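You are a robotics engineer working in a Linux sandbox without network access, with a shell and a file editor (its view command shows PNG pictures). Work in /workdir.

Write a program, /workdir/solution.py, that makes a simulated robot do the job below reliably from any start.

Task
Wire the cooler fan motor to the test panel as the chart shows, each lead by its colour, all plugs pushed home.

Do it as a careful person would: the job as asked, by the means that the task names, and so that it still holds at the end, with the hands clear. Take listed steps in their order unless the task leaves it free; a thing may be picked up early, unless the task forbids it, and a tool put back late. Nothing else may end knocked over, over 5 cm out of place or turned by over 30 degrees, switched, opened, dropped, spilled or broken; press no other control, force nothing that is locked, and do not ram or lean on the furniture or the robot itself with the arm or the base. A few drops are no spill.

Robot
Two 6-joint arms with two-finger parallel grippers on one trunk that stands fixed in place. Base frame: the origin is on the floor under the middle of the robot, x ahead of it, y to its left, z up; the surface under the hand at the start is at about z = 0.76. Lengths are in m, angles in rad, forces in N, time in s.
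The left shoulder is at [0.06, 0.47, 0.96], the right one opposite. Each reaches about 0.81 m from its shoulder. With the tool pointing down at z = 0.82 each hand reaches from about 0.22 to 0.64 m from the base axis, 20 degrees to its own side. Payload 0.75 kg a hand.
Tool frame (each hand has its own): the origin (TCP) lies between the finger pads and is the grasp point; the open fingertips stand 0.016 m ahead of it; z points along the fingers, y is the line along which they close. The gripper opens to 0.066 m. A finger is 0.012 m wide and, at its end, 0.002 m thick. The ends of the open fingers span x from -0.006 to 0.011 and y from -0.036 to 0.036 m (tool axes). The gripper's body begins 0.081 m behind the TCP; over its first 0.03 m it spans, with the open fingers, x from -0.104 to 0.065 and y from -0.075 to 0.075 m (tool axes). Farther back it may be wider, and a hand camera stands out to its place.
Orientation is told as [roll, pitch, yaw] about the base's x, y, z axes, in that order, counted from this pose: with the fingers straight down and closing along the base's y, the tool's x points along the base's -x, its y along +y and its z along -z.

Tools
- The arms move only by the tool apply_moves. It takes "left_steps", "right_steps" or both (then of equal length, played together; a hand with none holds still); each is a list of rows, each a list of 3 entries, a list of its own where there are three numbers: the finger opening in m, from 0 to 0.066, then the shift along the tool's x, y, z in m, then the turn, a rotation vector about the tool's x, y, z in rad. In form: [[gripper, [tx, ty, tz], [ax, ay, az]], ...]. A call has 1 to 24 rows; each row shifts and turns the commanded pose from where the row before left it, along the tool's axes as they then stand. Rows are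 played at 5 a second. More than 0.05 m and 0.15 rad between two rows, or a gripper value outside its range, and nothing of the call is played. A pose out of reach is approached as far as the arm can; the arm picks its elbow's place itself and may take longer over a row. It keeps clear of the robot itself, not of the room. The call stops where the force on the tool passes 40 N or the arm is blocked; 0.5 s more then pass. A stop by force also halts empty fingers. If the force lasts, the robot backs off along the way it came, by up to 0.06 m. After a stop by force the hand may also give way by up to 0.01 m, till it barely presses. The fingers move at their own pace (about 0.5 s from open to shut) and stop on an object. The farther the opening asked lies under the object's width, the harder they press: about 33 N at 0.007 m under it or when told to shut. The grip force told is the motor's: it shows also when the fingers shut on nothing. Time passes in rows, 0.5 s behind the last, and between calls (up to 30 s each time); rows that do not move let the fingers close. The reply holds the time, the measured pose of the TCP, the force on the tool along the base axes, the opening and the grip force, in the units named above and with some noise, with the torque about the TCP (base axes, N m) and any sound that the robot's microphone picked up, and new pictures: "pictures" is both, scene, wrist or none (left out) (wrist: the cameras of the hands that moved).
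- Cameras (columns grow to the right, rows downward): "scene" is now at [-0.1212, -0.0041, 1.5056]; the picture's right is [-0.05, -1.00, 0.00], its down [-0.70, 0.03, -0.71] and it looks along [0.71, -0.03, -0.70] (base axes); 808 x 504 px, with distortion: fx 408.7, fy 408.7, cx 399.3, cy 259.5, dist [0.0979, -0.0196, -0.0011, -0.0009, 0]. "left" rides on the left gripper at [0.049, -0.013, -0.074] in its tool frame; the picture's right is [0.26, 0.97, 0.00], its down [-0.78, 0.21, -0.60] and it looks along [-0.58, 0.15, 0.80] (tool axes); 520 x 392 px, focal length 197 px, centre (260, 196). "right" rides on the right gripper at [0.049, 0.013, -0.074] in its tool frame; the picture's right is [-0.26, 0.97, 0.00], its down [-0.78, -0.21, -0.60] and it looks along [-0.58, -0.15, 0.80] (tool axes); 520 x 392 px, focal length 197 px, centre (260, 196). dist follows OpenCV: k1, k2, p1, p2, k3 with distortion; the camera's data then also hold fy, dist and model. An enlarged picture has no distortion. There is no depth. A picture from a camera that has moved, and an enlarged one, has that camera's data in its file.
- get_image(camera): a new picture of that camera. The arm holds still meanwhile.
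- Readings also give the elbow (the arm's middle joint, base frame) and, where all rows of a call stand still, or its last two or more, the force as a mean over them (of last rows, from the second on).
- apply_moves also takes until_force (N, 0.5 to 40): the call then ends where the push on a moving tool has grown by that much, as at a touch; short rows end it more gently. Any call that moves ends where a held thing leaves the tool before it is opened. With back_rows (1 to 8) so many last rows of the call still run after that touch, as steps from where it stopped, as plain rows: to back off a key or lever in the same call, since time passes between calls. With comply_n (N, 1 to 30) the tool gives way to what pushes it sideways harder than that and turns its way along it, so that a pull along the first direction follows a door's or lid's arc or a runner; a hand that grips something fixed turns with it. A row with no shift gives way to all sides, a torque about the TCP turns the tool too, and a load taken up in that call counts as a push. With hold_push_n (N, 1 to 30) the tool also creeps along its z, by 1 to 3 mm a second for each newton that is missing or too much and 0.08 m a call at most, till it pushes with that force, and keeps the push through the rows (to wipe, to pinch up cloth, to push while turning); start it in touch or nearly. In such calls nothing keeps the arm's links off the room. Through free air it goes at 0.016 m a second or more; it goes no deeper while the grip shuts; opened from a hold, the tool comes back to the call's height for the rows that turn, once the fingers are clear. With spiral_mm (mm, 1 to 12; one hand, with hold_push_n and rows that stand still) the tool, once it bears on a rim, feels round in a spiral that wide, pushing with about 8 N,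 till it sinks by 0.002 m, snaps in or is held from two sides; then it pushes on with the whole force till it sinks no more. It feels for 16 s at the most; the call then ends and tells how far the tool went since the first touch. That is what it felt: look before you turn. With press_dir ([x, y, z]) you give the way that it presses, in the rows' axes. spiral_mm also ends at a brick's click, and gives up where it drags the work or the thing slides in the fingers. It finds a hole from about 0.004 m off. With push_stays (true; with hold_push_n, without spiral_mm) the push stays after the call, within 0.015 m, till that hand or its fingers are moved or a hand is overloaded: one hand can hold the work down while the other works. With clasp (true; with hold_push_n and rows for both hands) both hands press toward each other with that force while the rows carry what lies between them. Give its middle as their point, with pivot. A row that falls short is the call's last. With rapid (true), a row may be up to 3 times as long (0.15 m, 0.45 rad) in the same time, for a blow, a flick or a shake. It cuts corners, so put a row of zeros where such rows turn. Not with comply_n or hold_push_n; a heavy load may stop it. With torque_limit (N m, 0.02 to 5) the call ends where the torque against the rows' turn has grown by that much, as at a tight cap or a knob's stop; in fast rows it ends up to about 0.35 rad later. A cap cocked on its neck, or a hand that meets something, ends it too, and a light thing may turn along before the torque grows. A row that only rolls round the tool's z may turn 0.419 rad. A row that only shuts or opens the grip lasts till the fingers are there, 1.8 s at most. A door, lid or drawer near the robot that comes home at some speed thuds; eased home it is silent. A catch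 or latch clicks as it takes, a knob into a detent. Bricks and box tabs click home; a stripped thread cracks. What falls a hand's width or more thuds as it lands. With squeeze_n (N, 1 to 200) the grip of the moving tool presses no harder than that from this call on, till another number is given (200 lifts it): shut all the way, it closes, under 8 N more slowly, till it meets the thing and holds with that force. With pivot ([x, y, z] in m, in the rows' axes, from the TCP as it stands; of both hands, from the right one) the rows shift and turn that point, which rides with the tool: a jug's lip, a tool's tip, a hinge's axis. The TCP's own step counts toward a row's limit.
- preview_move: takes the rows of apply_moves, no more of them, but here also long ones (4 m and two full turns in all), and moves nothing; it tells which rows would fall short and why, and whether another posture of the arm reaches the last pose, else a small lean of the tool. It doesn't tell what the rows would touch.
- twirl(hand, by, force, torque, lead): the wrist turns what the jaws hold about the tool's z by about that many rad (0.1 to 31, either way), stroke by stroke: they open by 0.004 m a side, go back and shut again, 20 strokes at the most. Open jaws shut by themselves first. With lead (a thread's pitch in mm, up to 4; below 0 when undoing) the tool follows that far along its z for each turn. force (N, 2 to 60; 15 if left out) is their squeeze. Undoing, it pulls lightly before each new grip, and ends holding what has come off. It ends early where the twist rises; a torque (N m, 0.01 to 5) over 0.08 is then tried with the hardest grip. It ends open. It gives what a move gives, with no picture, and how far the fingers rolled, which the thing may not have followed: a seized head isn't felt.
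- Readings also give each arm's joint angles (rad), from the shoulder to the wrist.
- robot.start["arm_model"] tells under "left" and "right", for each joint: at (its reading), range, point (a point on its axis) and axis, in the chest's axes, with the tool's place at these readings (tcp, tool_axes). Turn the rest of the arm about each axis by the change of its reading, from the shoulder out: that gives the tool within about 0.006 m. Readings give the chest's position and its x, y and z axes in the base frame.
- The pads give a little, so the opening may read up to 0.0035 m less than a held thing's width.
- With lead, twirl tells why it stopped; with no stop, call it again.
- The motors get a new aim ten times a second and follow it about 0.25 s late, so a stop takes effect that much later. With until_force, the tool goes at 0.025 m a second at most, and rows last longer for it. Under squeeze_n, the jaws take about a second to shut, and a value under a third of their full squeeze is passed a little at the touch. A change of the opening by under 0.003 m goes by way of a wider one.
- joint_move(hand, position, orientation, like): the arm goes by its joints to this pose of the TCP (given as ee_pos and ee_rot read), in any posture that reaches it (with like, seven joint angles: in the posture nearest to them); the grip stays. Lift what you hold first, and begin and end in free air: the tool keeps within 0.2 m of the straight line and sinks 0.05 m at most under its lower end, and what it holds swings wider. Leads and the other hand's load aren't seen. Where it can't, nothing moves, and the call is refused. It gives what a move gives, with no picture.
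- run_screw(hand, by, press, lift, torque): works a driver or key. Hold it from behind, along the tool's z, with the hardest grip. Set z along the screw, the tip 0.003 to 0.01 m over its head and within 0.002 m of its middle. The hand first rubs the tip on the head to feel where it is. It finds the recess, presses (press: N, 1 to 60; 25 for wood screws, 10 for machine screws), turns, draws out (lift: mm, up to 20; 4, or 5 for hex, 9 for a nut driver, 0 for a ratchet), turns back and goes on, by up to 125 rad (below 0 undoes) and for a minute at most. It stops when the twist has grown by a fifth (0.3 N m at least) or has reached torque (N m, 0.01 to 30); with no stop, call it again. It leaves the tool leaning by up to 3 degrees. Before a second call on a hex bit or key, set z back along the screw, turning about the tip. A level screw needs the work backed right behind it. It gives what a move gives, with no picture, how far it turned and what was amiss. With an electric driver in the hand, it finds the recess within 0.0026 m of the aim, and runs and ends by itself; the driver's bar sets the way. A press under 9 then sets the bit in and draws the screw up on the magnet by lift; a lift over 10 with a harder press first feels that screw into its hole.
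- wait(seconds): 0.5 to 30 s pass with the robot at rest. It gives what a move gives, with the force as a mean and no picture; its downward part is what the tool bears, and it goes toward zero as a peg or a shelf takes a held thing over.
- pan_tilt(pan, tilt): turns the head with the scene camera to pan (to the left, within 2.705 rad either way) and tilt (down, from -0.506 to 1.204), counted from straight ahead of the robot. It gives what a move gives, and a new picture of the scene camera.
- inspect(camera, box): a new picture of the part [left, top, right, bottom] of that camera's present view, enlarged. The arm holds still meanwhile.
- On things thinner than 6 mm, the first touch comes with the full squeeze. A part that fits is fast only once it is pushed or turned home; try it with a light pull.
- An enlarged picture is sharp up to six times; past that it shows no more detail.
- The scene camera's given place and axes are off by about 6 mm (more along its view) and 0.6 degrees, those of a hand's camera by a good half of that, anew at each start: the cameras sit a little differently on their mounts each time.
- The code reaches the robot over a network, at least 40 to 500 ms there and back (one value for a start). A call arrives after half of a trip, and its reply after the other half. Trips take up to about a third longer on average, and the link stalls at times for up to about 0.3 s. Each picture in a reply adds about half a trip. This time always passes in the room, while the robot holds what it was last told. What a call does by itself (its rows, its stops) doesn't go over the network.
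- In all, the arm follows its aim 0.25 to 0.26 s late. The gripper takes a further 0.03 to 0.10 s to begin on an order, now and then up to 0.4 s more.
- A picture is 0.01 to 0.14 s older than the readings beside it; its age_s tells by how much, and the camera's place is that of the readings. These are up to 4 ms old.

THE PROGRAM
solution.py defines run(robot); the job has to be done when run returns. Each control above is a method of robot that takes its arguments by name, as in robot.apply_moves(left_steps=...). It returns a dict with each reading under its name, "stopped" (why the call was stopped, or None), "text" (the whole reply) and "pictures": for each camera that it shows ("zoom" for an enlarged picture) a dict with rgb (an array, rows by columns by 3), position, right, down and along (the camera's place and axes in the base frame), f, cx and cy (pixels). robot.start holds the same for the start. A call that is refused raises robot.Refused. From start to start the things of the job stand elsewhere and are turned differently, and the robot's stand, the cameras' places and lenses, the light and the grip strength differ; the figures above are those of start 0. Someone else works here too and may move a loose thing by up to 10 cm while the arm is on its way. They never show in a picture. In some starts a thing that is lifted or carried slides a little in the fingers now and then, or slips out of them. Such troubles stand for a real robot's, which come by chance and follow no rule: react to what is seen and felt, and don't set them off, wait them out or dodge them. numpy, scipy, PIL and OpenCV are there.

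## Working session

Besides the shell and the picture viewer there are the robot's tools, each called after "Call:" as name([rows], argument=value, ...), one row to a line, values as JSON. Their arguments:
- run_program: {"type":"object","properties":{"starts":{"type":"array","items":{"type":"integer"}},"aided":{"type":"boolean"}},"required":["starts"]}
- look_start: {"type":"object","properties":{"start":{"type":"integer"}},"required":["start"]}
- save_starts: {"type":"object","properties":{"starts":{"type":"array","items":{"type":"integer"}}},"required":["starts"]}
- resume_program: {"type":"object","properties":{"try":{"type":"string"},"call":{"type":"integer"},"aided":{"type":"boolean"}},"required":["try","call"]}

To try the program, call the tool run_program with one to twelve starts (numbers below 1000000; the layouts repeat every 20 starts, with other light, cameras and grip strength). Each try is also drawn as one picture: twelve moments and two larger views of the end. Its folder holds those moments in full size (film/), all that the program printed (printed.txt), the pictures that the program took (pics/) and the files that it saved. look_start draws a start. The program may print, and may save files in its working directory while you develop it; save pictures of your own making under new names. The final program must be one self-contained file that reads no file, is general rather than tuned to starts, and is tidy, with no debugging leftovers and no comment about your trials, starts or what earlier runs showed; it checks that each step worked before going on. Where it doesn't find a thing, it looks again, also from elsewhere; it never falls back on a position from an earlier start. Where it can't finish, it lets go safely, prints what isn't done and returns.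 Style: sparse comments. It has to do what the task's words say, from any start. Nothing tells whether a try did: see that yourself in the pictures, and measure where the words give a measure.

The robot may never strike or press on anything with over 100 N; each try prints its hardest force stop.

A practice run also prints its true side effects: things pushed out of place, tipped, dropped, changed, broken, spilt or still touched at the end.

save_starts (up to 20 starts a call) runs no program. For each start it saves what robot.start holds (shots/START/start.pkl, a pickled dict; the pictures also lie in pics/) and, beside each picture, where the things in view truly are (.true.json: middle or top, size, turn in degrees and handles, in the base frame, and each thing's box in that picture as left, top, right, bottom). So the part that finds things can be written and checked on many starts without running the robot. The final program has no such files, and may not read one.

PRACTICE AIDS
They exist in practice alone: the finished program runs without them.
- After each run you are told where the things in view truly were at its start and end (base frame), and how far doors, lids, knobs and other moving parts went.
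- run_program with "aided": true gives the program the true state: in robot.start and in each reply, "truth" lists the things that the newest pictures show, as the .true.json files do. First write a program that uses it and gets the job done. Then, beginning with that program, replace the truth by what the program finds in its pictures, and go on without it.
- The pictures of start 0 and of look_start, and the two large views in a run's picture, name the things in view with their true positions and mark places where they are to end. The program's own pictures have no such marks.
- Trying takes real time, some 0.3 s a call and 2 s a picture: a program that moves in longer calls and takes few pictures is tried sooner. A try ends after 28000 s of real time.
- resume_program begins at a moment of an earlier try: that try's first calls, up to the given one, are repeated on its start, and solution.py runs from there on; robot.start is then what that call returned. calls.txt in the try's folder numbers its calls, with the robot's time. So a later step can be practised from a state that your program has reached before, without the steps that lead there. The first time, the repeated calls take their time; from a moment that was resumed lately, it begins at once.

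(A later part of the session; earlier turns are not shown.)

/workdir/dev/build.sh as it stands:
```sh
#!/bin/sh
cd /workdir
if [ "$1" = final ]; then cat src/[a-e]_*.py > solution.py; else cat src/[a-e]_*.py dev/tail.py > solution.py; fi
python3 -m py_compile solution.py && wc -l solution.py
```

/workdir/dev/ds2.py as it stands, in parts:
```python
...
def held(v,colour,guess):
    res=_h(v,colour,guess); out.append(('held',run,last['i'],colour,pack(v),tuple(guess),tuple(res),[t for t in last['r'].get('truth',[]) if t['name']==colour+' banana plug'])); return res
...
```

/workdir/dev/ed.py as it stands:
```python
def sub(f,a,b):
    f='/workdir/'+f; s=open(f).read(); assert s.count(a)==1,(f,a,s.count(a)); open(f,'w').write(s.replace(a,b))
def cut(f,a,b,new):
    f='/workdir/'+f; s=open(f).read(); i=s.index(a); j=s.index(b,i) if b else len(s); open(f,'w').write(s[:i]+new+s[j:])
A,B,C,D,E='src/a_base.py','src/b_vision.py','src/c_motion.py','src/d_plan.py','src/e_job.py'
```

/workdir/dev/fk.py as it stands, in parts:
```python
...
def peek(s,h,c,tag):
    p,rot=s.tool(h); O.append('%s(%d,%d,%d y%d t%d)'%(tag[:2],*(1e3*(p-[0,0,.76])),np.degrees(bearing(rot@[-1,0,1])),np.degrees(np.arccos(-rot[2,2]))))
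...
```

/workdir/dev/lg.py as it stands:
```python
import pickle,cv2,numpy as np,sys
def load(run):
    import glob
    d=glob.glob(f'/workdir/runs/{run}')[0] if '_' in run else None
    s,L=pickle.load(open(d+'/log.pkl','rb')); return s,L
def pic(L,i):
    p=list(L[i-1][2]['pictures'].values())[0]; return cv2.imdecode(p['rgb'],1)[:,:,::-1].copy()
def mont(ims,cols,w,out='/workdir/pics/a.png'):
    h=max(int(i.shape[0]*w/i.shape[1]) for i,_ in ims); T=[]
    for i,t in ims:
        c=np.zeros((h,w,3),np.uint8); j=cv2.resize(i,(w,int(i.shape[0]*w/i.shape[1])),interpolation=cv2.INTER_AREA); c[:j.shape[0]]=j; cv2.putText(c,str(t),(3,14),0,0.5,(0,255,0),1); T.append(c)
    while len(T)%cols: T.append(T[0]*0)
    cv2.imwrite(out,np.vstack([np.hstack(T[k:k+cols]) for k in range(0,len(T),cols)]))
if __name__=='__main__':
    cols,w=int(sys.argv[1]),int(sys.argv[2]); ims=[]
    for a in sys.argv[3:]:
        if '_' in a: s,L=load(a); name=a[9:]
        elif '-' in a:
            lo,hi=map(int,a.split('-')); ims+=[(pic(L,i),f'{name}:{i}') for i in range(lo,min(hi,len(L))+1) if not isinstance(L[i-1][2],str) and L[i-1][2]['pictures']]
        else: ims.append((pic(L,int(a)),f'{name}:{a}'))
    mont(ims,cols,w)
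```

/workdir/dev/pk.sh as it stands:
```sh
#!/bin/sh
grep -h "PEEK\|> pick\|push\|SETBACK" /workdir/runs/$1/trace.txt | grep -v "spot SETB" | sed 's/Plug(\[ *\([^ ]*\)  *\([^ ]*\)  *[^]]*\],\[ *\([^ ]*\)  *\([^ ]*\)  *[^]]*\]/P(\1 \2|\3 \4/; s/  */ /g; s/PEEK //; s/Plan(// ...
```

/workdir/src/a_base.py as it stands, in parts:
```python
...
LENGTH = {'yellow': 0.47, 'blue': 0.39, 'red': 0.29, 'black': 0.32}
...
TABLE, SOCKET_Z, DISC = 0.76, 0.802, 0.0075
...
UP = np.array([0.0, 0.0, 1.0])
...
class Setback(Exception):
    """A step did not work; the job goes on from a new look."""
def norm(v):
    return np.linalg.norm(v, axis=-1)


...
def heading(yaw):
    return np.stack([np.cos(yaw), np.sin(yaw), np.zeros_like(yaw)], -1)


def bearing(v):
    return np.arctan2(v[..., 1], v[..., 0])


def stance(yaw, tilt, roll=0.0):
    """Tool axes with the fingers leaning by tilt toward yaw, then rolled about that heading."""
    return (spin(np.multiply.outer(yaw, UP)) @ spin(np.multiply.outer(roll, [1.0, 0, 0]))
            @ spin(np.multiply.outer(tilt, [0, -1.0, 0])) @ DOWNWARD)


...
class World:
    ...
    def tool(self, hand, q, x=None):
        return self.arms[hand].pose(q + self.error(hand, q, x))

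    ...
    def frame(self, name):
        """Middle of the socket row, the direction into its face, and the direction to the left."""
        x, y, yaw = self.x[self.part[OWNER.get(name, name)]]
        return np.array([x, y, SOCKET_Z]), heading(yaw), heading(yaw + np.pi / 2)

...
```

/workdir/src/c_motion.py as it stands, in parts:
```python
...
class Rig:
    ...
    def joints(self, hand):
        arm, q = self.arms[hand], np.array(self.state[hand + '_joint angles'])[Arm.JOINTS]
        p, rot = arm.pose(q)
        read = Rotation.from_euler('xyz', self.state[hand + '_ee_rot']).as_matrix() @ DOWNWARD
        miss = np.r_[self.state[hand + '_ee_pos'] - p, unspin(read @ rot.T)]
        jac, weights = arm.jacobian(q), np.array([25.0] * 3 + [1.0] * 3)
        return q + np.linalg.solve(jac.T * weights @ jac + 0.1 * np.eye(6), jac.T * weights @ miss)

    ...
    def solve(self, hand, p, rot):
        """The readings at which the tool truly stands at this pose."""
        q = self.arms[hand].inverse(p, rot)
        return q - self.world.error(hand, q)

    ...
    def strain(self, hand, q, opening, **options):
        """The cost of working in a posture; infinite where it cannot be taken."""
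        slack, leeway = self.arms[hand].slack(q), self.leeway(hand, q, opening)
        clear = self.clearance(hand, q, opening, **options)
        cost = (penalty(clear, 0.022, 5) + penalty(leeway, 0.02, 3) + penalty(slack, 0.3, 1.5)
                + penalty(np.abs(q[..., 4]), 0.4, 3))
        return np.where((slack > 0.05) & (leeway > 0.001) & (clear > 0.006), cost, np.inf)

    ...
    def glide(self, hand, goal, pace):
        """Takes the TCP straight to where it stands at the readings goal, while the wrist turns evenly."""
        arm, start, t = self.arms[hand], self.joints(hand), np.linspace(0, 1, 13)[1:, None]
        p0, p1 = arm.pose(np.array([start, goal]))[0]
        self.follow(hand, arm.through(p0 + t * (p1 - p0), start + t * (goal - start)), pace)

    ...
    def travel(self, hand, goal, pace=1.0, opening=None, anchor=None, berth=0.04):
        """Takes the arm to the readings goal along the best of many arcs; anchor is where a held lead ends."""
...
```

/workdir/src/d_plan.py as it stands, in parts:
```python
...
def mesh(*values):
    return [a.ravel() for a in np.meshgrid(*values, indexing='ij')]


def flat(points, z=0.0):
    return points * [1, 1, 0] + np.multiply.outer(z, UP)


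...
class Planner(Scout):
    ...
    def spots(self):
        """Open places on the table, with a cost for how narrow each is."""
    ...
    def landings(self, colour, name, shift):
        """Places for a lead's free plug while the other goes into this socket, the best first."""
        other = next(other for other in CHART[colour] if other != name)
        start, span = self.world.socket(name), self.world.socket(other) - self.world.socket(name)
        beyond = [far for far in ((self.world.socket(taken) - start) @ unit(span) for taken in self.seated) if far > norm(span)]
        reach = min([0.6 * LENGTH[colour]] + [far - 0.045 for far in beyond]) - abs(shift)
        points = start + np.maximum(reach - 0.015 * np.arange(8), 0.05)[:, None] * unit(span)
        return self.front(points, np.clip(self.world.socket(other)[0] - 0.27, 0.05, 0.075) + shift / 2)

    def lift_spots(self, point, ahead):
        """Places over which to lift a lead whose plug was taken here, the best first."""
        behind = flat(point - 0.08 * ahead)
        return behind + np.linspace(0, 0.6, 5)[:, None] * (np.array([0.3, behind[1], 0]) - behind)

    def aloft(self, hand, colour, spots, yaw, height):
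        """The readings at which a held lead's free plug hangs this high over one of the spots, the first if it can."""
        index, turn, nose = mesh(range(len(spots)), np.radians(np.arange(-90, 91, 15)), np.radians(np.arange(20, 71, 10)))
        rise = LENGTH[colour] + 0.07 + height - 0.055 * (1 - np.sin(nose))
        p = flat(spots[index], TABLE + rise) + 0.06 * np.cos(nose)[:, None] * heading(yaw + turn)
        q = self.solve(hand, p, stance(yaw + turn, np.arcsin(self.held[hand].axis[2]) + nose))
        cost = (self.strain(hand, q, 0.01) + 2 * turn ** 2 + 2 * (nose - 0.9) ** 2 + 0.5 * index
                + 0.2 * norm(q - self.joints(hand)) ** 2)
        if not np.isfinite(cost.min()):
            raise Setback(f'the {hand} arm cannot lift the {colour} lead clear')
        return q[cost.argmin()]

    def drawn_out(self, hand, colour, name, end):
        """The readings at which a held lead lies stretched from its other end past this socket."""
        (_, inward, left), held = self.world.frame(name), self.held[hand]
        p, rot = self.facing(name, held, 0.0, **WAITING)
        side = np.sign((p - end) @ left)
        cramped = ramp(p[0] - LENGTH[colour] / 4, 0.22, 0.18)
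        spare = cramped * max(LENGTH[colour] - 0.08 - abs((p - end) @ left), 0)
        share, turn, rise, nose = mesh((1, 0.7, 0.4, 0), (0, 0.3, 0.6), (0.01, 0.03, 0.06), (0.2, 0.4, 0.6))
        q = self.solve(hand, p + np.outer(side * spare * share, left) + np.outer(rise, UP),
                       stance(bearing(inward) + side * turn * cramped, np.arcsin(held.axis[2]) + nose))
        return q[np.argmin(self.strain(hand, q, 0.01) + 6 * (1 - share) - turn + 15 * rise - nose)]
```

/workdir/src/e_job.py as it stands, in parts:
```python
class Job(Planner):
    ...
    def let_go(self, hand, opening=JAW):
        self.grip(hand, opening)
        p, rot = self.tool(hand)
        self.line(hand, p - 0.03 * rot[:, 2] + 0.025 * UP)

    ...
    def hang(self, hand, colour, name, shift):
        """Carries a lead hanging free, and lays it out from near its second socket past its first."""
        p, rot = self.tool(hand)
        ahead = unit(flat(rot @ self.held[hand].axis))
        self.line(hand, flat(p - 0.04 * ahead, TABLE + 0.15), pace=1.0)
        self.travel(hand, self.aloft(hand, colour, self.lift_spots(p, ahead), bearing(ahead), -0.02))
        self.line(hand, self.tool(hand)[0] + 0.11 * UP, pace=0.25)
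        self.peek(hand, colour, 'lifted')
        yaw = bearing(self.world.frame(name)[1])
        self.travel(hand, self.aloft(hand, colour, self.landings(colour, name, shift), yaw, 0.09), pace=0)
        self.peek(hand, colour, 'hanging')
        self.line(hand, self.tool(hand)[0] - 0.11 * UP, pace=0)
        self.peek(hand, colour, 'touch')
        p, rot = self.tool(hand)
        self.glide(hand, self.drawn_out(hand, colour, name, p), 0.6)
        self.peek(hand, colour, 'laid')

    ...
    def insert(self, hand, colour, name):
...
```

```bash
cd /workdir; cat > /tmp/e3.py <<'E'
from ed import *
cut(D,"    def aloft(self","    def drawn_out(",'''    def aloft(self, hand, colour, spots, yaw):
        """The readings at which a held lead's free plug hangs clear over one of the spots (the first if
        it can), and those at which that plug stands on the table."""
        index, turn, nose, height = mesh(range(len(spots)), np.radians(np.arange(-90, 91, 15)),
                                         np.radians(np.arange(20, 71, 10)), (0.09, 0.05))
        touch = TABLE + LENGTH[colour] + 0.07 - 0.055 * (1 - np.sin(nose))
        p = flat(spots[index], touch) + 0.06 * np.cos(nose)[:, None] * heading(yaw + turn)
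        rot = stance(yaw + turn, np.arcsin(self.held[hand].axis[2]) + nose)
        high, low = self.solve(hand, p + np.outer(height, UP), rot), self.solve(hand, p - 0.02 * UP, rot)
        cost = (self.strain(hand, high, 0.01) + self.strain(hand, low, 0.01) + 2 * turn ** 2 + 2 * (nose - 0.9) ** 2
                + 0.5 * index - 50 * height + 0.2 * norm(high - self.joints(hand)) ** 2 + norm(high - low) ** 2)
        if not np.isfinite(cost.min()):
            raise Setback(f'the {hand} arm cannot lift the {colour} lead clear')
        return high[cost.argmin()], low[cost.argmin()]

''')
sub(D,"np.maximum(reach - 0.015 * np.arange(8), 0.05)","np.maximum(reach - 0.018 * np.arange(10), 0.05)")
cut(E,"        self.travel(hand, self.aloft(hand, colour, self.lift_spots","        self.peek(hand, colour, 'touch')",'''        high, low = self.aloft(hand, colour, self.lift_spots(p, ahead), bearing(ahead))
        self.travel(hand, low)
        self.glide(hand, high, 0.25)
        self.peek(hand, colour, 'lifted')
        high, low = self.aloft(hand, colour, self.landings(colour, name, shift), bearing(self.world.frame(name)[1]))
        self.travel(hand, high, pace=0)
        self.peek(hand, colour, 'hanging')
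        self.glide(hand, low, 0)
''')
sub(E,'''        p, rot = self.tool(hand)
        self.glide(hand, self.drawn_out(hand, colour, name, p), 0.6)''','''        self.glide(hand, self.drawn_out(hand, colour, name, self.tool(hand)[0]), 0.6)''')
E
PYTHONPATH=dev python3 /tmp/e3.py; dev/build.sh; (python3 dev/fk.py 0 1 3 4 5 6 7 8 10 > /tmp/o1 2>&1 &  python3 dev/fk.py 11 12 13 14 15 16 17 18 19 > /tmp/o2 2>&1; wait); cat /tmp/o1 /tmp/o2 | sed 's/ to([^)]*)//; s/ wa([^)]*)//; s/ li([^)]*)//' | grep -v " red " | cut -c1-120
```

```text
1555 solution.py
0 yel l 1.6 RUN ha(380,-10,625 y-40 t85) la(367,172,96 y3 t50) min 0.050 0.085 0.19 z 96
0 blu l 0.9 START ha(390,-68,545 y-25 t90) la(369,131,95 y3 t55) min 0.037 0.083 0.22 z 102
0 bla r 0.8 N ha(386,118,465 y45 t75) la(389,-16,97 y1 t60) min 0.034 0.085 0.29 z 116
1 yel l 0.7 RUN ha(265,-40,625 y-42 t85) la(250,349,97 y36 t50) min 0.050 0.015 0.28 z 96
1 blu l 0.7 START ha(308,-97,545 y-27 t91) la(254,211,97 y36 t44) min 0.027 0.028 0.18 z 97
1 bla r 1.6 N ha(321,6,450 y9 t66) la(331,-56,97 y-6 t70) min 0.028 0.035 0.29 z 100
3 yel l 1.7 RUN ha(288,-43,624 y-42 t86) la(294,336,96 y33 t50) min 0.051 0.041 0.21 z 96
3 blu l 0.9 START ha(305,-19,535 y-27 t71) la(298,228,96 y15 t55) min 0.031 0.026 0.36 z 97
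3 bla r 1.4 N ha(304,143,471 y34 t86) la(274,24,95 y-22 t48) min 0.035 0.021 0.28 z 100
4 yel l 0.7 RUN ha(436,-26,586 y-48 t86) la(446,148,96 y-3 t50) min 0.051 0.149 0.23 z 96
4 blu l 3.0 START ha(431,-71,544 y-64 t106) la(438,108,96 y-3 t70) min 0.010 0.076 0.29 z 98
4 bla r 1.7 N ha(451,72,470 y23 t85) la(440,-20,98 y-5 t60) min 0.043 0.112 0.27 z 100
5 yel l 1.2 RUN ha(375,-21,626 y-37 t91) la(382,213,97 y7 t55) min 0.042 0.097 0.25 z 97
5 blu l 0.7 START ha(386,-28,542 y-22 t81) la(387,174,96 y7 t55) min 0.037 0.101 0.27 z 98
5 bla r 1.1 N ha(377,151,475 y70 t101) la(362,33,97 y9 t65) min 0.051 0.059 0.25 z 101
6 yel l 0.9 RUN ha(340,-35,624 y-44 t85) la(339,225,95 y0 t50) min 0.051 0.058 0.20 z 95
6 blu l 0.8 START ha(350,-43,534 y-44 t70) la(337,185,94 y0 t55) min 0.037 0.052 0.35 z 94
6 bla r 1.1 N ha(349,137,471 y33 t85) la(330,60,95 y4 t60) min 0.027 0.042 0.22 z 98
7 yel l 1.7 RUN ha(350,-32,623 y-52 t86) la(383,254,96 y-8 t50) min 0.050 0.098 0.26 z 93
7 blu l 1.0 START ha(368,-49,534 y-37 t76) la(375,214,95 y-7 t60) min 0.039 0.078 0.34 z 95
7 bla r 0.9 N ha(365,146,471 y41 t86) la(340,34,96 y11 t60) min 0.050 0.051 0.25 z 106
8 yel l 1.1 RUN ha(406,-49,583 y-49 t85) la(403,199,95 y-5 t50) min 0.039 0.117 0.24 z 94
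8 blu l 0.7 START ha(411,-84,543 y-35 t90) la(399,159,95 y-5 t55) min 0.037 0.105 0.20 z 94
8 bla r 1.7 N ha(389,125,472 y75 t100) la(405,4,95 y1 t65) min 0.051 0.073 0.26 z 100
10 yel l 1.2 RUN ha(281,-62,624 y-49 t86) la(293,326,95 y29 t50) min 0.036 0.036 0.20 z 95
10 blu l 1.0 START ha(289,-114,540 y-49 t81) la(281,195,96 y29 t55) min 0.028 0.021 0.29 z 95
10 bla r 0.9 N ha(298,111,457 y48 t65) la(279,-86,97 y-16 t48) min 0.035 0.023 0.38 z 108
11 yel l 1.6 RUN ha(336,-23,626 y-40 t85) la(307,265,98 y23 t50) min 0.049 0.044 0.23 z 98
11 blu l 0.9 START ha(351,-80,547 y-25 t90) la(317,102,99 y4 t55) min 0.038 0.038 0.19 z 114
11 bla r 1.1 N ha(344,81,457 y30 t71) la(348,-27,96 y0 t65) min 0.034 0.054 0.37 z 119
12 yel l 0.6 RUN ha(386,-4,625 y-43 t86) la(383,236,96 y1 t50) min 0.050 0.099 0.24 z 95
12 blu l 0.8 START ha(403,-39,541 y-28 t81) la(383,197,95 y1 t55) min 0.037 0.095 0.26 z 95
12 bla r 1.6 N ha(375,153,472 y70 t100) la(396,60,97 y-5 t65) min 0.048 0.070 0.16 z 97
13 yel l 0.9 RUN ha(280,-60,625 y-53 t85) la(259,328,96 y40 t50) min 0.051 0.022 0.23 z 95
13 blu l 0.9 START ha(299,-42,535 y-38 t70) la(265,265,96 y40 t55) min 0.029 0.020 0.40 z 96
13 bla r 1.0 N ha(294,149,470 y33 t86) la(280,-34,96 y-17 t49) min 0.029 0.023 0.20 z 102
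14 yel l 0.7 RUN ha(275,-33,624 y-41 t85) la(254,356,98 y37 t50) min 0.049 0.018 0.30 z 97
14 blu l 1.0 START ha(289,-96,541 y-41 t80) la(260,213,98 y37 t43) min 0.029 0.032 0.28 z 98
14 bla r 1.5 N ha(305,105,465 y29 t80) la(280,-60,95 y-15 t53) min 0.020 0.014 0.31 z 126
15 yel l 0.9 RUN ha(312,-47,626 y-50 t85) la(336,253,97 y-5 t50) min 0.047 0.056 0.22 z 95
15 blu l 1.6 START ha(333,-33,536 y-35 t70) la(331,212,97 y-5 t55) min 0.040 0.047 0.16 z 96
15 bla r 1.4 N ha(334,147,470 y39 t86) la(323,78,97 y-5 t60) min 0.050 0.039 0.16 z 99
16 yel l 1.8 RUN ha(275,-19,624 y-34 t85) la(293,367,94 y30 t50) min 0.040 0.036 0.25 z 92
16 blu l 0.8 START ha(285,-116,543 y-34 t90) la(280,190,94 y30 t55) min 0.026 0.021 0.19 z 94
16 bla r 1.2 N ha(312,42,458 y19 t66) la(282,-148,98 y-16 t49) min 0.023 0.025 0.37 z 114
17 yel l 0.7 RUN ha(356,-32,623 y-50 t86) la(345,253,96 y-4 t50) min 0.048 0.064 0.22 z 94
17 blu l 0.9 START ha(369,-53,534 y-50 t71) la(340,213,96 y-4 t55) min 0.037 0.055 0.27 z 95
17 bla r 1.5 N ha(356,121,470 y31 t86) la(355,54,97 y0 t60) min 0.051 0.067 0.29 z 100
18 yel l 0.7 RUN ha(328,-31,622 y-44 t86) la(331,208,97 y4 t50) min 0.051 0.053 0.26 z 97
18 blu l 1.1 START ha(351,-57,533 y-29 t81) la(328,149,96 y1 t65) min 0.039 0.039 0.32 z 111
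18 bla r 1.2 N ha(347,99,470 y22 t86) la(344,29,96 y-8 t60) min 0.050 0.059 0.29 z 99
19 yel l 0.8 RUN ha(317,-56,623 y-40 t91) la(327,206,95 y9 t55) min 0.026 0.047 0.20 z 98
19 blu l 0.9 START ha(329,-51,539 y-25 t81) la(331,141,94 y4 t55) min 0.036 0.048 0.22 z 102
19 bla r 0.9 N ha(346,110,470 y26 t85) la(317,26,95 y-2 t60) min 0.046 0.031 0.32 z 120
```

Call:
run_program(starts=[22,33,29,21,36,26], aided=true)

```text
start 22: the program ran to its end; ended at 503 s after 364 calls; force stops 0; side effects: tr red lead is still touched; picture: runs/015_start22/film.png
truly, at the start (base frame, m): red test lead middle [0.25, -0.328, 0.763]; red banana plug middle [0.247, -0.231, 0.766], turned -13.0 degrees; red banana plug middle [0.29, -0.24, 0.766], turned -13.0 degrees; yellow test lead middle [0.249, 0.434, 0.762]; yellow banana plug middle [0.243, 0.293, 0.766], turned 6.0 degrees; yellow banana plug middle [0.286, 0.298, 0.766], turned 6.0 degrees; blue test lead middle [0.401, 0.42, 0.762]; blue banana plug middle [0.411, 0.299, 0.766], turned 14.0 degrees; blue banana plug middle [0.453, 0.31, 0.766], turned 14.0 degrees; black test lead middle [0.453, -0.386, 0.763]; black banana plug middle [0.387, -0.303, 0.766], turned 26.0 degrees; black banana plug middle [0.426, -0.284, 0.766], turned 26.0 degrees; wiring chart middle [0.41, -0.084, 0.926], turned -90.0 degrees; fan test panel middle [0.391, -0.084, 0.797], turned -90.0 degrees; cooler fan motor middle [0.376, 0.146, 0.843], turned -88.0 degrees; green motor cover middle [0.575, 0.125, 0.778], turned 90.0 degrees
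truly, at the end (base frame, m): red test lead middle [0.228, -0.183, 0.795]; red banana plug middle [0.316, -0.146, 0.802], turned 56.0 degrees; red banana plug middle [0.315, -0.188, 0.802], turned 88.0 degrees; yellow test lead middle [0.197, 0.035, 0.761]; yellow banana plug middle [0.316, -0.103, 0.802], turned -104.0 degrees; yellow banana plug middle [0.297, 0.183, 0.802], turned 128.0 degrees; blue test lead middle [0.205, 0.037, 0.77]; blue banana plug middle [0.317, -0.062, 0.802], turned -171.0 degrees; blue banana plug middle [0.298, 0.143, 0.802], turned -154.0 degrees; black test lead middle [0.212, 0.054, 0.774]; black banana plug middle [0.301, 0.103, 0.802], turned -84.0 degrees; black banana plug middle [0.317, 0.022, 0.802], turned 87.0 degrees; oil can middle [0.501, -0.512, 0.853], turned 90.0 degrees; binding thread reel middle [0.505, -0.38, 0.785], turned 90.0 degrees; cooler fan motor middle [0.376, 0.146, 0.843], turned -88.0 degrees; wiring chart middle [0.411, -0.084, 0.926], turned -91.0 degrees

start 33: the program ran to its end; ended at 517 s after 363 calls; force stops 0; side effects: tr black lead is still touched; picture: runs/015_start33/film.png
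truly, at the start (base frame, m): red test lead middle [0.274, -0.39, 0.763]; red banana plug middle [0.269, -0.293, 0.766], turned -12.0 degrees; red banana plug middle [0.312, -0.301, 0.766], turned -12.0 degrees; yellow test lead middle [0.305, 0.463, 0.762]; yellow banana plug middle [0.258, 0.33, 0.766], turned -11.0 degrees; yellow banana plug middle [0.301, 0.322, 0.766], turned -11.0 degrees; blue test lead middle [0.429, 0.456, 0.762]; blue banana plug middle [0.407, 0.336, 0.766], turned -1.0 degrees; blue banana plug middle [0.451, 0.336, 0.766], turned -1.0 degrees; black test lead middle [0.373, -0.346, 0.763]; black banana plug middle [0.363, -0.24, 0.766], turned -8.0 degrees; black banana plug middle [0.407, -0.245, 0.766], turned -8.0 degrees; wiring chart middle [0.426, -0.037, 0.926], turned -86.0 degrees; cooler fan motor middle [0.4, 0.204, 0.843], turned -84.0 degrees; fan test panel middle [0.406, -0.038, 0.797], turned -86.0 degrees; green motor cover middle [0.575, 0.125, 0.778], turned 90.0 degrees
truly, at the end (base frame, m): red test lead middle [0.245, -0.134, 0.785]; red banana plug middle [0.336, -0.107, 0.802], turned 75.0 degrees; red banana plug middle [0.34, -0.148, 0.802], turned -7.0 degrees; yellow test lead middle [0.222, 0.077, 0.776]; yellow banana plug middle [0.334, -0.065, 0.802], turned -86.0 degrees; yellow banana plug middle [0.318, 0.236, 0.802], turned -111.0 degrees; blue test lead middle [0.223, 0.085, 0.78]; blue banana plug middle [0.33, -0.023, 0.802], turned -87.0 degrees; blue banana plug middle [0.323, 0.196, 0.802], turned 102.0 degrees; black test lead middle [0.226, 0.101, 0.784]; black banana plug middle [0.327, 0.156, 0.802], turned -58.0 degrees; black banana plug middle [0.325, 0.061, 0.802], turned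 93.0 degrees; oil can middle [0.5, -0.51, 0.853], turned 90.0 degrees; binding thread reel middle [0.505, -0.38, 0.785], turned 90.0 degrees; cooler fan motor middle [0.4, 0.204, 0.843], turned -84.0 degrees; blue lead wire middle [0.571, -0.47, 0.761]
truly, parts that move: grey motor shaft turns from 0 (shut) to 360 (open) degrees: 0.1 at the start, 0.1 to 0.1 on the way, 0.1 at the end

start 29: the program ran to its end; ended at 593 s after 339 calls; force stops 0; side effects: tr black lead is still touched; picture: runs/015_start29/film.png
truly, at the start (base frame, m): red test lead middle [0.298, -0.473, 0.763]; red banana plug middle [0.25, -0.389, 0.766], turned 15.0 degrees; red banana plug middle [0.292, -0.376, 0.766], turned 15.0 degrees; yellow test lead middle [0.295, 0.193, 0.762]; yellow banana plug middle [0.258, 0.057, 0.766], turned -7.0 degrees; yellow banana plug middle [0.302, 0.052, 0.766], turned -7.0 degrees; blue test lead middle [0.42, 0.378, 0.762]; blue banana plug middle [0.389, 0.261, 0.766], turned -6.0 degrees; blue banana plug middle [0.432, 0.257, 0.766], turned -6.0 degrees; black test lead middle [0.389, -0.45, 0.763]; black banana plug middle [0.415, -0.347, 0.766], turned -27.0 degrees; black banana plug middle [0.455, -0.367, 0.766], turned -27.0 degrees; wiring chart middle [0.41, -0.147, 0.926], turned -85.0 degrees; cooler fan motor middle [0.406, 0.088, 0.843], turned -102.0 degrees; fan test panel middle [0.39, -0.148, 0.797], turned -85.0 degrees; green motor cover middle [0.575, 0.025, 0.778], turned 90.0 degrees
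truly, at the end (base frame, m): red test lead middle [0.23, -0.245, 0.783]; red banana plug middle [0.32, -0.217, 0.802], turned 27.0 degrees; red banana plug middle [0.324, -0.259, 0.802], turned 58.0 degrees; yellow test lead middle [0.227, -0.011, 0.775]; yellow banana plug middle [0.339, 0.142, 0.802], turned 86.0 degrees; yellow banana plug middle [0.317, -0.175, 0.802], turned 94.0 degrees; blue test lead middle [0.228, 0.002, 0.787]; blue banana plug middle [0.314, -0.133, 0.802], turned -86.0 degrees; blue banana plug middle [0.331, 0.103, 0.802], turned 144.0 degrees; black test lead middle [0.217, 0.014, 0.783]; black banana plug middle [0.322, 0.064, 0.802], turned 77.0 degrees; black banana plug middle [0.307, -0.049, 0.802], turned 92.0 degrees; wiring chart middle [0.41, -0.147, 0.926], turned -85.0 degrees; binding thread reel middle [0.505, -0.48, 0.785], turned 90.0 degrees; oil can middle [0.5, -0.61, 0.853], turned 90.0 degrees; fan test panel middle [0.39, -0.148, 0.797], turned -85.0 degrees
truly, parts that move: grey motor shaft turns from 0 (shut) to 360 (open) degrees: 0.1 at the start, 0.1 to 0.1 on the way, 0.1 at the end

start 21: the program ran to its end; ended at 595 s after 404 calls; force stops 1, the hardest at 40 N; side effects: none; picture: runs/015_start21/film.png
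truly, at the start (base frame, m): red test lead middle [0.325, -0.433, 0.763]; red banana plug middle [0.281, -0.346, 0.766], turned 12.0 degrees; red banana plug middle [0.324, -0.336, 0.766], turned 12.0 degrees; yellow test lead middle [0.333, 0.343, 0.762]; yellow banana plug middle [0.296, 0.206, 0.766], turned -7.0 degrees; yellow banana plug middle [0.34, 0.201, 0.766], turned -7.0 degrees; blue test lead middle [0.454, 0.316, 0.762]; blue banana plug middle [0.439, 0.195, 0.766], turned 2.0 degrees; blue banana plug middle [0.483, 0.197, 0.766], turned 2.0 degrees; black test lead middle [0.45, -0.462, 0.763]; black banana plug middle [0.425, -0.358, 0.766], turned 1.0 degrees; black banana plug middle [0.469, -0.357, 0.766], turned 1.0 degrees; wiring chart middle [0.466, -0.174, 0.926], turned -96.0 degrees; cooler fan motor middle [0.385, 0.053, 0.843], turned -88.0 degrees; fan test panel middle [0.446, -0.173, 0.797], turned -96.0 degrees; binding thread reel middle [0.555, -0.48, 0.785], turned 90.0 degrees
truly, at the end (base frame, m): red test lead middle [0.266, -0.289, 0.784]; red banana plug middle [0.355, -0.257, 0.802], turned -76.0 degrees; red banana plug middle [0.361, -0.299, 0.801], turned 97.0 degrees; yellow test lead middle [0.228, -0.074, 0.757]; yellow banana plug middle [0.349, -0.215, 0.802], turned -96.0 degrees; yellow banana plug middle [0.306, 0.09, 0.802], turned 134.0 degrees; blue test lead middle [0.229, -0.071, 0.769]; blue banana plug middle [0.342, -0.174, 0.802], turned -82.0 degrees; blue banana plug middle [0.308, 0.05, 0.802], turned 98.0 degrees; black test lead middle [0.261, -0.047, 0.778]; black banana plug middle [0.259, 0.099, 0.766], turned -174.0 degrees; black banana plug middle [0.323, -0.091, 0.803], turned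 125.0 degrees; wiring chart middle [0.439, -0.18, 0.926], turned -81.0 degrees; binding thread reel middle [0.555, -0.48, 0.785], turned 90.0 degrees; oil can middle [0.55, -0.61, 0.853], turned 90.0 degrees; fan test panel middle [0.42, -0.183, 0.797], turned -81.0 degrees
the right arm did not get through
the plug slipped out of the fingers
no hand can get at a loose black plug
no hand can get at a loose black plug
no hand can get at a loose black plug
no hand can get at a loose black plug
Not done: the black lead is not plugged into N.
Not done: the black lead is not plugged into COM.

start 36: the program ran to its end; ended at 885 s after 626 calls; force stops 0; side effects: tr yellow lead is still touched; picture: runs/015_start36/film.png
truly, at the start (base frame, m): red test lead middle [0.301, -0.483, 0.763]; red banana plug middle [0.269, -0.391, 0.766], turned 5.0 degrees; red banana plug middle [0.313, -0.386, 0.766], turned 5.0 degrees; yellow test lead middle [0.212, 0.294, 0.762]; yellow banana plug middle [0.267, 0.163, 0.766], turned -148.0 degrees; yellow banana plug middle [0.305, 0.187, 0.766], turned -137.0 degrees; blue test lead middle [0.465, 0.359, 0.762]; blue banana plug middle [0.413, 0.25, 0.766], turned -16.0 degrees; blue banana plug middle [0.455, 0.238, 0.766], turned -16.0 degrees; black test lead middle [0.458, -0.469, 0.763]; black banana plug middle [0.402, -0.38, 0.766], turned 23.0 degrees; black banana plug middle [0.442, -0.363, 0.766], turned 23.0 degrees; wiring chart middle [0.426, -0.159, 0.926], turned -86.0 degrees; cooler fan motor middle [0.4, 0.069, 0.843], turned -94.0 degrees; fan test panel middle [0.407, -0.161, 0.797], turned -86.0 degrees; green motor cover middle [0.575, 0.025, 0.778], turned 90.0 degrees
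truly, at the end (base frame, m): red test lead middle [0.247, -0.227, 0.787]; red banana plug middle [0.342, -0.214, 0.802], turned -92.0 degrees; red banana plug middle [0.337, -0.256, 0.802], turned -107.0 degrees; yellow test lead middle [0.221, -0.022, 0.78]; yellow banana plug middle [0.345, -0.172, 0.802], turned -96.0 degrees; yellow banana plug middle [0.326, 0.11, 0.802], turned 94.0 degrees; blue test lead middle [0.275, -0.012, 0.79]; blue banana plug middle [0.35, -0.131, 0.802], turned -104.0 degrees; blue banana plug middle [0.324, 0.071, 0.802], turned -94.0 degrees; black test lead middle [0.244, -0.025, 0.781]; black banana plug middle [0.323, 0.031, 0.802], turned -92.0 degrees; black banana plug middle [0.357, -0.047, 0.802], turned 84.0 degrees; wiring chart middle [0.442, -0.159, 0.926], turned -96.0 degrees; binding thread reel middle [0.505, -0.48, 0.785], turned 90.0 degrees; oil can middle [0.5, -0.61, 0.853], turned 90.0 degrees; fan test panel middle [0.422, -0.159, 0.797], turned -96.0 degrees
truly, parts that move: grey motor shaft turns from 0 (shut) to 360 (open) degrees: 0.1 at the start, 0.1 to 0.1 on the way, 0.1 at the end
the black plug did not go into N
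the black plug sits badly in the fingers
the black plug is not where it was seen

start 26: the program ran to its end; ended at 466 s after 286 calls; force stops 1, the hardest at 40 N; side effects: none; picture: runs/015_start26/film.png
truly, at the start (base frame, m): red test lead middle [0.331, -0.378, 0.763]; red banana plug middle [0.307, -0.284, 0.766], turned -1.0 degrees; red banana plug middle [0.351, -0.283, 0.766], turned -1.0 degrees; yellow test lead middle [0.411, 0.431, 0.762]; yellow banana plug middle [0.313, 0.33, 0.766], turned -36.0 degrees; yellow banana plug middle [0.349, 0.304, 0.766], turned -31.0 degrees; blue test lead middle [0.478, 0.459, 0.764]; blue banana plug middle [0.46, 0.34, 0.766], turned -6.0 degrees; blue banana plug middle [0.495, 0.339, 0.766], turned 1.0 degrees; black test lead middle [0.497, -0.343, 0.763]; black banana plug middle [0.471, -0.24, 0.766], turned 1.0 degrees; black banana plug middle [0.515, -0.238, 0.766], turned 1.0 degrees; wiring chart middle [0.483, -0.035, 0.926], turned -86.0 degrees; fan test panel middle [0.463, -0.036, 0.797], turned -86.0 degrees; cooler fan motor middle [0.465, 0.185, 0.843], turned -90.0 degrees
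truly, at the end (base frame, m): red test lead middle [0.331, -0.378, 0.763]; red banana plug middle [0.307, -0.284, 0.766], turned -1.0 degrees; red banana plug middle [0.351, -0.283, 0.766], turned -1.0 degrees; yellow test lead middle [0.272, 0.11, 0.781]; yellow banana plug middle [0.375, -0.038, 0.802], turned 98.0 degrees; yellow banana plug middle [0.337, 0.259, 0.802], turned 100.0 degrees; blue test lead middle [0.275, 0.146, 0.83]; blue banana plug middle [0.378, 0.005, 0.802], turned -95.0 degrees; blue banana plug middle [0.328, 0.22, 0.802], turned 68.0 degrees; black test lead middle [0.264, 0.118, 0.825]; black banana plug middle [0.307, 0.212, 0.777], turned -167.0 degrees; black banana plug middle [0.384, 0.088, 0.802], turned 87.0 degrees; cooler fan motor middle [0.405, 0.205, 0.843], turned -101.0 degrees; fan test panel middle [0.452, -0.022, 0.797], turned -94.0 degrees; wiring chart middle [0.471, -0.024, 0.926], turned -94.0 degrees; green motor cover middle [0.625, 0.125, 0.778], turned 90.0 degrees
the yellow plug sits badly in the fingers
the plug cannot be brought to N as it is held
the black plug did not go into COM
CRASH Setback('the left arm did not get through')
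```

```bash
cd /workdir; cat > dev/end.py <<'E'
import sys,glob; sys.path.insert(0,'dev')
from lg import *
ims=[]
for d in sorted(glob.glob('runs/%s_*'%sys.argv[1])):
    if len(sys.argv)>4 and d[14:] not in sys.argv[4:]: continue
    st,L=load(d[5:]); idx=[i+1 for i,(n,k,r) in enumerate(L) if n=='inspect' and k.get('camera')=='scene']
    w=[(L[i-1][1]['box'][2]-L[i-1][1]['box'][0]) for i in idx]
    j=[n for n in range(len(idx)-2) if idx[n+2]==idx[n]+2][-1]
    ims.append((pic(L,idx[j]),d[14:]))
mont(ims,int(sys.argv[2]),int(sys.argv[3]))
E
python3 dev/end.py 015 3 600; python3 -c "
import cv2; print(cv2.imread('runs/015_start22/film.png').shape)"
```

```text
(1000, 1280, 3)
```

View /workdir/pics/a.png

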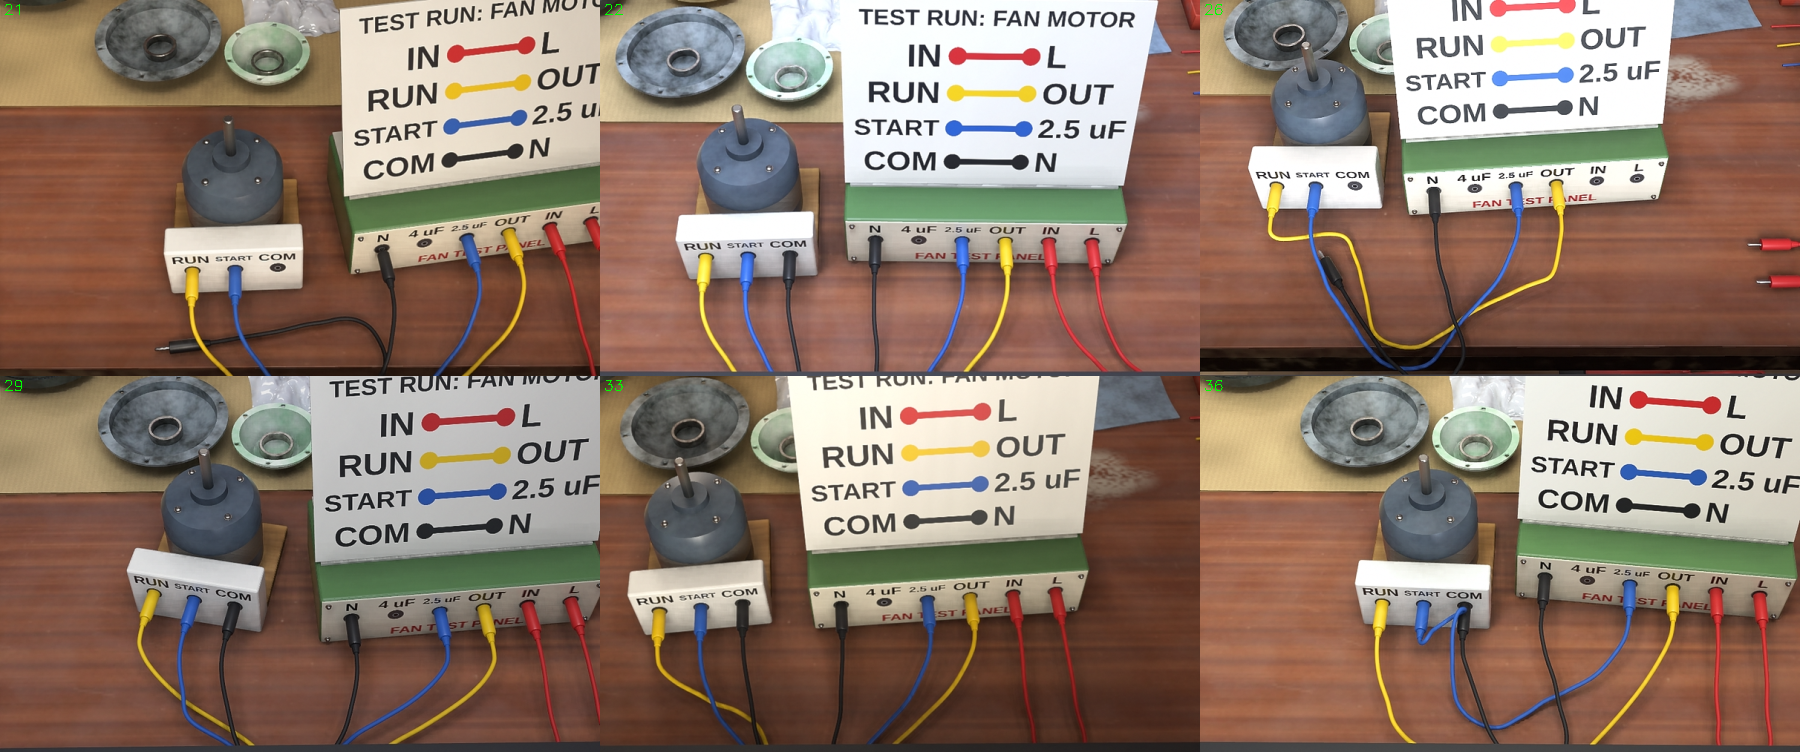

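View /workdir/runs/015_start22/film.png

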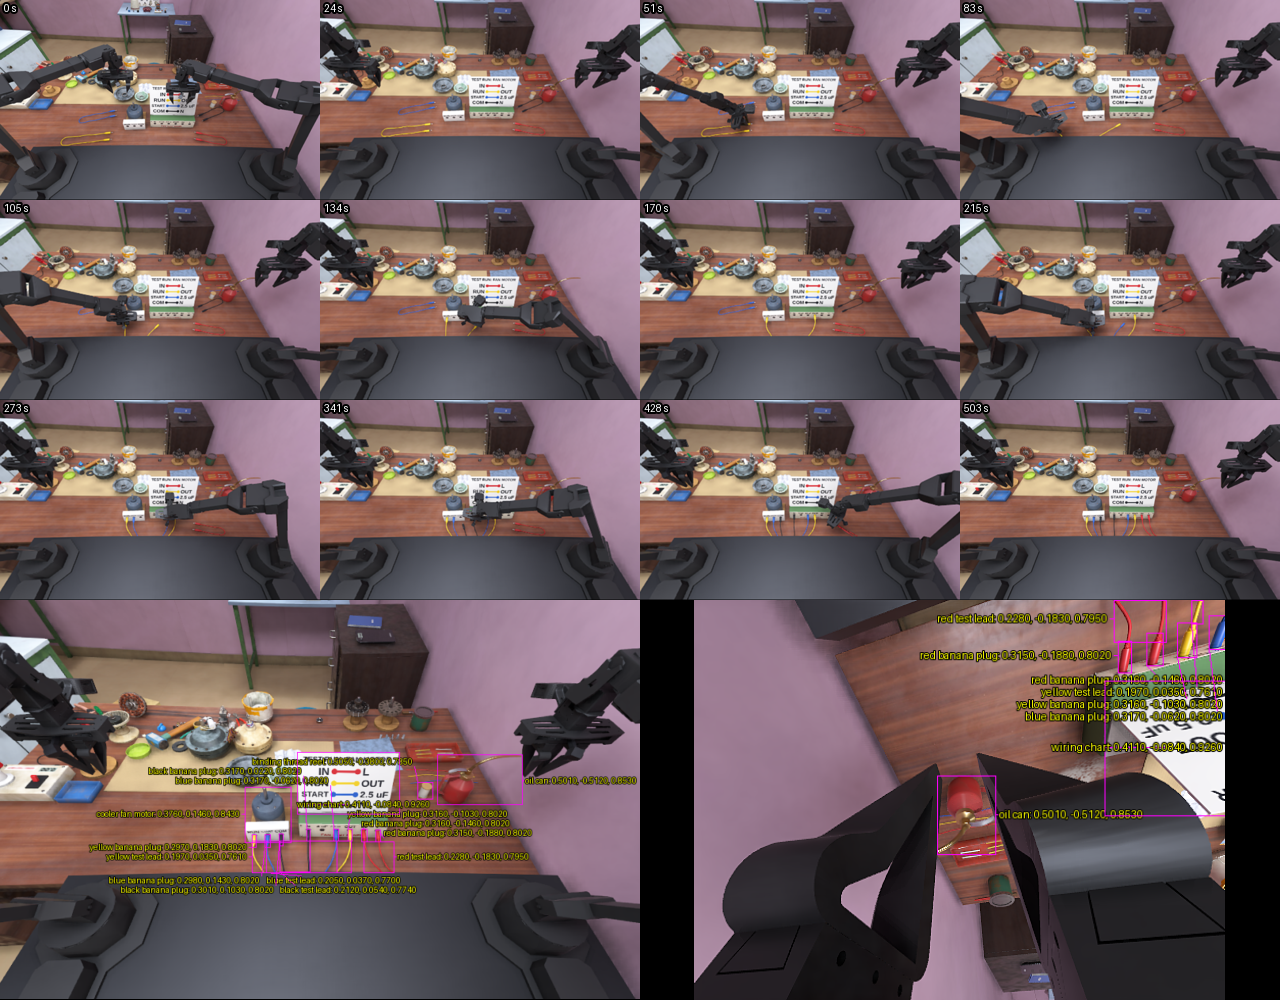

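```bash
cd /workdir; cat > dev/leads.py <<'E'
import sys,glob; sys.path.insert(0,'dev')
from lg import *
for d in sys.argv[1:]:
    st,L=load(d); T={}
    for n,k,r in L[-3:]:
        for t in r.get('truth',[]):
            if 'test lead' in t['name']: T[t['name']]=t
    for t in T.values(): print(d[9:],{k:v for k,v in t.items() if k not in('box',)})
E
python3 dev/leads.py 015_start22 015_start33 015_start29 015_start36 014_start13| cut -c1-260; dev/pk.sh 015_start22
```

```text
22 {'name': 'red test lead', 'centre': [0.228, -0.183, 0.795], 'corners': [[0.178, -0.193, 0.811], [0.186, -0.22, 0.794], [0.291, -0.187, 0.801], [0.292, -0.145, 0.802]], 'top_z': 0.811}
22 {'name': 'yellow test lead', 'centre': [0.197, 0.035, 0.761], 'corners': [[0.2, 0.144, 0.771], [0.224, -0.079, 0.783], [0.292, -0.103, 0.802], [0.273, 0.182, 0.802]], 'top_z': 0.802}
22 {'name': 'blue test lead', 'centre': [0.205, 0.037, 0.77], 'corners': [[0.157, 0.063, 0.743], [0.155, 0.007, 0.74], [0.293, -0.061, 0.802], [0.274, 0.142, 0.801]], 'top_z': 0.802}
22 {'name': 'black test lead', 'centre': [0.212, 0.054, 0.774], 'corners': [[0.16, 0.069, 0.751], [0.167, 0.024, 0.75], [0.293, 0.023, 0.802], [0.277, 0.102, 0.802]], 'top_z': 0.802}
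33 {'name': 'red test lead', 'centre': [0.245, -0.134, 0.785], 'corners': [[0.19, -0.124, 0.769], [0.194, -0.157, 0.769], [0.316, -0.15, 0.801], [0.312, -0.108, 0.801]], 'top_z': 0.801}
33 {'name': 'yellow test lead', 'centre': [0.222, 0.077, 0.776], 'corners': [[0.265, 0.221, 0.796], [0.246, -0.038, 0.791], [0.31, -0.066, 0.802], [0.294, 0.233, 0.802]], 'top_z': 0.802}
33 {'name': 'blue test lead', 'centre': [0.223, 0.085, 0.78], 'corners': [[0.179, 0.122, 0.768], [0.173, 0.059, 0.754], [0.307, -0.024, 0.802], [0.299, 0.194, 0.802]], 'top_z': 0.802}
33 {'name': 'black test lead', 'centre': [0.226, 0.101, 0.784], 'corners': [[0.171, 0.119, 0.769], [0.176, 0.076, 0.762], [0.301, 0.059, 0.802], [0.304, 0.154, 0.802]], 'top_z': 0.802}
29 {'name': 'red test lead', 'centre': [0.23, -0.245, 0.783], 'corners': [[0.175, -0.236, 0.766], [0.18, -0.268, 0.765], [0.3, -0.26, 0.801], [0.296, -0.219, 0.802]], 'top_z': 0.802}
29 {'name': 'yellow test lead', 'centre': [0.227, -0.011, 0.775], 'corners': [[0.247, -0.158, 0.796], [0.293, -0.177, 0.802], [0.315, 0.147, 0.802], [0.274, 0.136, 0.788]], 'top_z': 0.802}
29 {'name': 'blue test lead', 'centre': [0.228, 0.002, 0.787], 'corners': [[0.248, -0.116, 0.802], [0.29, -0.135, 0.802], [0.307, 0.108, 0.802], [0.223, 0.099, 0.794]], 'top_z': 0.803}
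29 {'name': 'black test lead', 'centre': [0.217, 0.014, 0.783], 'corners': [[0.168, -0.006, 0.762], [0.283, -0.051, 0.802], [0.299, 0.069, 0.802], [0.171, 0.041, 0.769]], 'top_z': 0.802}
36 {'name': 'red test lead', 'centre': [0.247, -0.227, 0.787], 'corners': [[0.191, -0.24, 0.773], [0.313, -0.254, 0.802], [0.318, -0.212, 0.802], [0.191, -0.21, 0.77]], 'top_z': 0.802}
36 {'name': 'yellow test lead', 'centre': [0.221, -0.022, 0.78], 'corners': [[0.2, 0.078, 0.796], [0.236, -0.121, 0.79], [0.321, -0.17, 0.802], [0.302, 0.111, 0.802]], 'top_z': 0.802}
36 {'name': 'blue test lead', 'centre': [0.275, -0.012, 0.79], 'corners': [[0.239, 0.029, 0.769], [0.281, -0.106, 0.791], [0.326, -0.128, 0.802], [0.3, 0.071, 0.802]], 'top_z': 0.823}
36 {'name': 'black test lead', 'centre': [0.244, -0.025, 0.781], 'corners': [[0.187, -0.019, 0.761], [0.198, -0.061, 0.768], [0.333, -0.045, 0.802], [0.299, 0.031, 0.802]], 'top_z': 0.802}
13 {'name': 'red test lead', 'centre': [0.246, -0.133, 0.783], 'corners': [[0.192, -0.121, 0.764], [0.195, -0.154, 0.764], [0.315, -0.15, 0.802], [0.313, -0.108, 0.802]], 'top_z': 0.802}
13 {'name': 'yellow test lead', 'centre': [0.222, 0.068, 0.793], 'corners': [[0.228, 0.188, 0.78], [0.233, -0.052, 0.775], [0.31, -0.066, 0.802], [0.294, 0.233, 0.802]], 'top_z': 0.827}
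13 {'name': 'blue test lead', 'centre': [0.191, 0.192, 0.681], 'corners': [[0.156, 0.199, 0.668], [0.298, 0.194, 0.802], [0.298, 0.194, 0.802], [0.155, 0.201, 0.684]], 'top_z': 0.802}
13 {'name': 'black test lead', 'centre': [0.2, 0.052, 0.712], 'corners': [[0.164, 0.046, 0.701], [0.163, 0.043, 0.719], [0.301, 0.059, 0.802], [0.301, 0.059, 0.802]], 'top_z': 0.802}
 23 > pick (yellow, 0.8 left t16 s0 P(287.1 302.6|0.12 -0.99,0.93) RUN))
 35 lifted tcp (291,353,622) yaw -66 tilt 75 (278,380,109|1|115)
 37 hanging tcp (275,-49,620) yaw -44 tilt 85 (258,-76,108|5|139)
 39 touch tcp (279,-39,511) yaw -43 tilt 84 (277,-32,25|19|137)
 42 laid tcp (246,346,96) yaw 36 tilt 38 (280,-5,6|90|-147)
 44 waiting tcp (252,176,86) yaw 0 tilt 26 (274,0,6|87|-133)
 60 push (left, RUN, 0.0000, 0.0003) -> False
 80 push (left, RUN, 0.0000, 0.0008) -> True
 86 > pick (yellow, 0.8 right t26 s0 P(275. 7.4|0.75 -0.66,1.00) OUT))
 98 waiting tcp (266,-103,91) yaw 0 tilt 38 (297,183,42|90|102)
 117 push (right, OUT, 0.0000, 0.0003) -> True
 123 > pick (blue, 0.8 left t21 s0 P(455.1 313.7|0.26 -0.97,0.96) START))
 135 lifted tcp (448,357,536) yaw -75 tilt 70 (422,416,114|3|104)
 137 hanging tcp (293,-81,536) yaw -28 tilt 80 (253,-73,111|2|153)
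 139 touch tcp (295,-76,424) yaw -28 tilt 79 (282,-54,25|20|155)
 142 laid tcp (252,230,100) yaw 36 tilt 42 (285,-37,6|90|-143)
 144 waiting tcp (256,140,84) yaw 2 tilt 31 (284,-34,6|90|-108)
 163 push (left, START, 0.0000, 0.0003) -> True
 169 > pick (blue, 0.4 right t26 s0 P(282. -30.9|0.78 -0.63,1.00) 2.5 uF))
 179 waiting tcp (270,-62,88) yaw 0 tilt 37 (298,143,42|91|-158)
 199 push (right, 2.5 uF, 0.0000, 0.0003) -> True
 205 > pick (black, 1.3 right t26 s0 P(428.2 -285.8|-0.45 0.89,0.89) N))
 220 lifted tcp (457,-328,466) yaw 100 tilt 74 (452,-356,111|3|93)
 222 hanging tcp (298,122,460) yaw 30 tilt 75 (295,108,103|5|24)
 224 touch tcp (299,118,349) yaw 29 tilt 74 (282,100,24|21|15)
 226 laid tcp (269,-86,103) yaw -27 tilt 47 (276,84,6|90|-43)
 228 waiting tcp (269,21,85) yaw 4 tilt 37 (274,85,6|90|-62)
 251 push (right, N, 0.1745, 0.0003) -> True
 257 > pick (black, 2.5 left t16 s12 P(273.6 87.1|0.96 0.27,0.94) COM))
 267 waiting tcp (254,102,86) yaw 1 tilt 27 (317,22,42|90|91)
 286 push (left, COM, 0.0000, 0.0003) -> True
 292 > pick (red, 2.1 right t26 s24 P(247.7 -234.4|0.19 0.98,0.98) IN))
 305 waiting tcp (267,-145,85) yaw -2 tilt 37 (308,-205,6|90|132)
 324 push (right, IN, 0.0000, 0.0003) -> True
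 330 > pick (red, 2.4 right t26 s-24 P(307.7 -206.4|0.75 0.67,0.96) L))
 340 waiting tcp (280,-188,93) yaw -1 tilt 38 (316,-146,42|90|47)
 358 push (right, L, 0.0000, 0.0003) -> True
```

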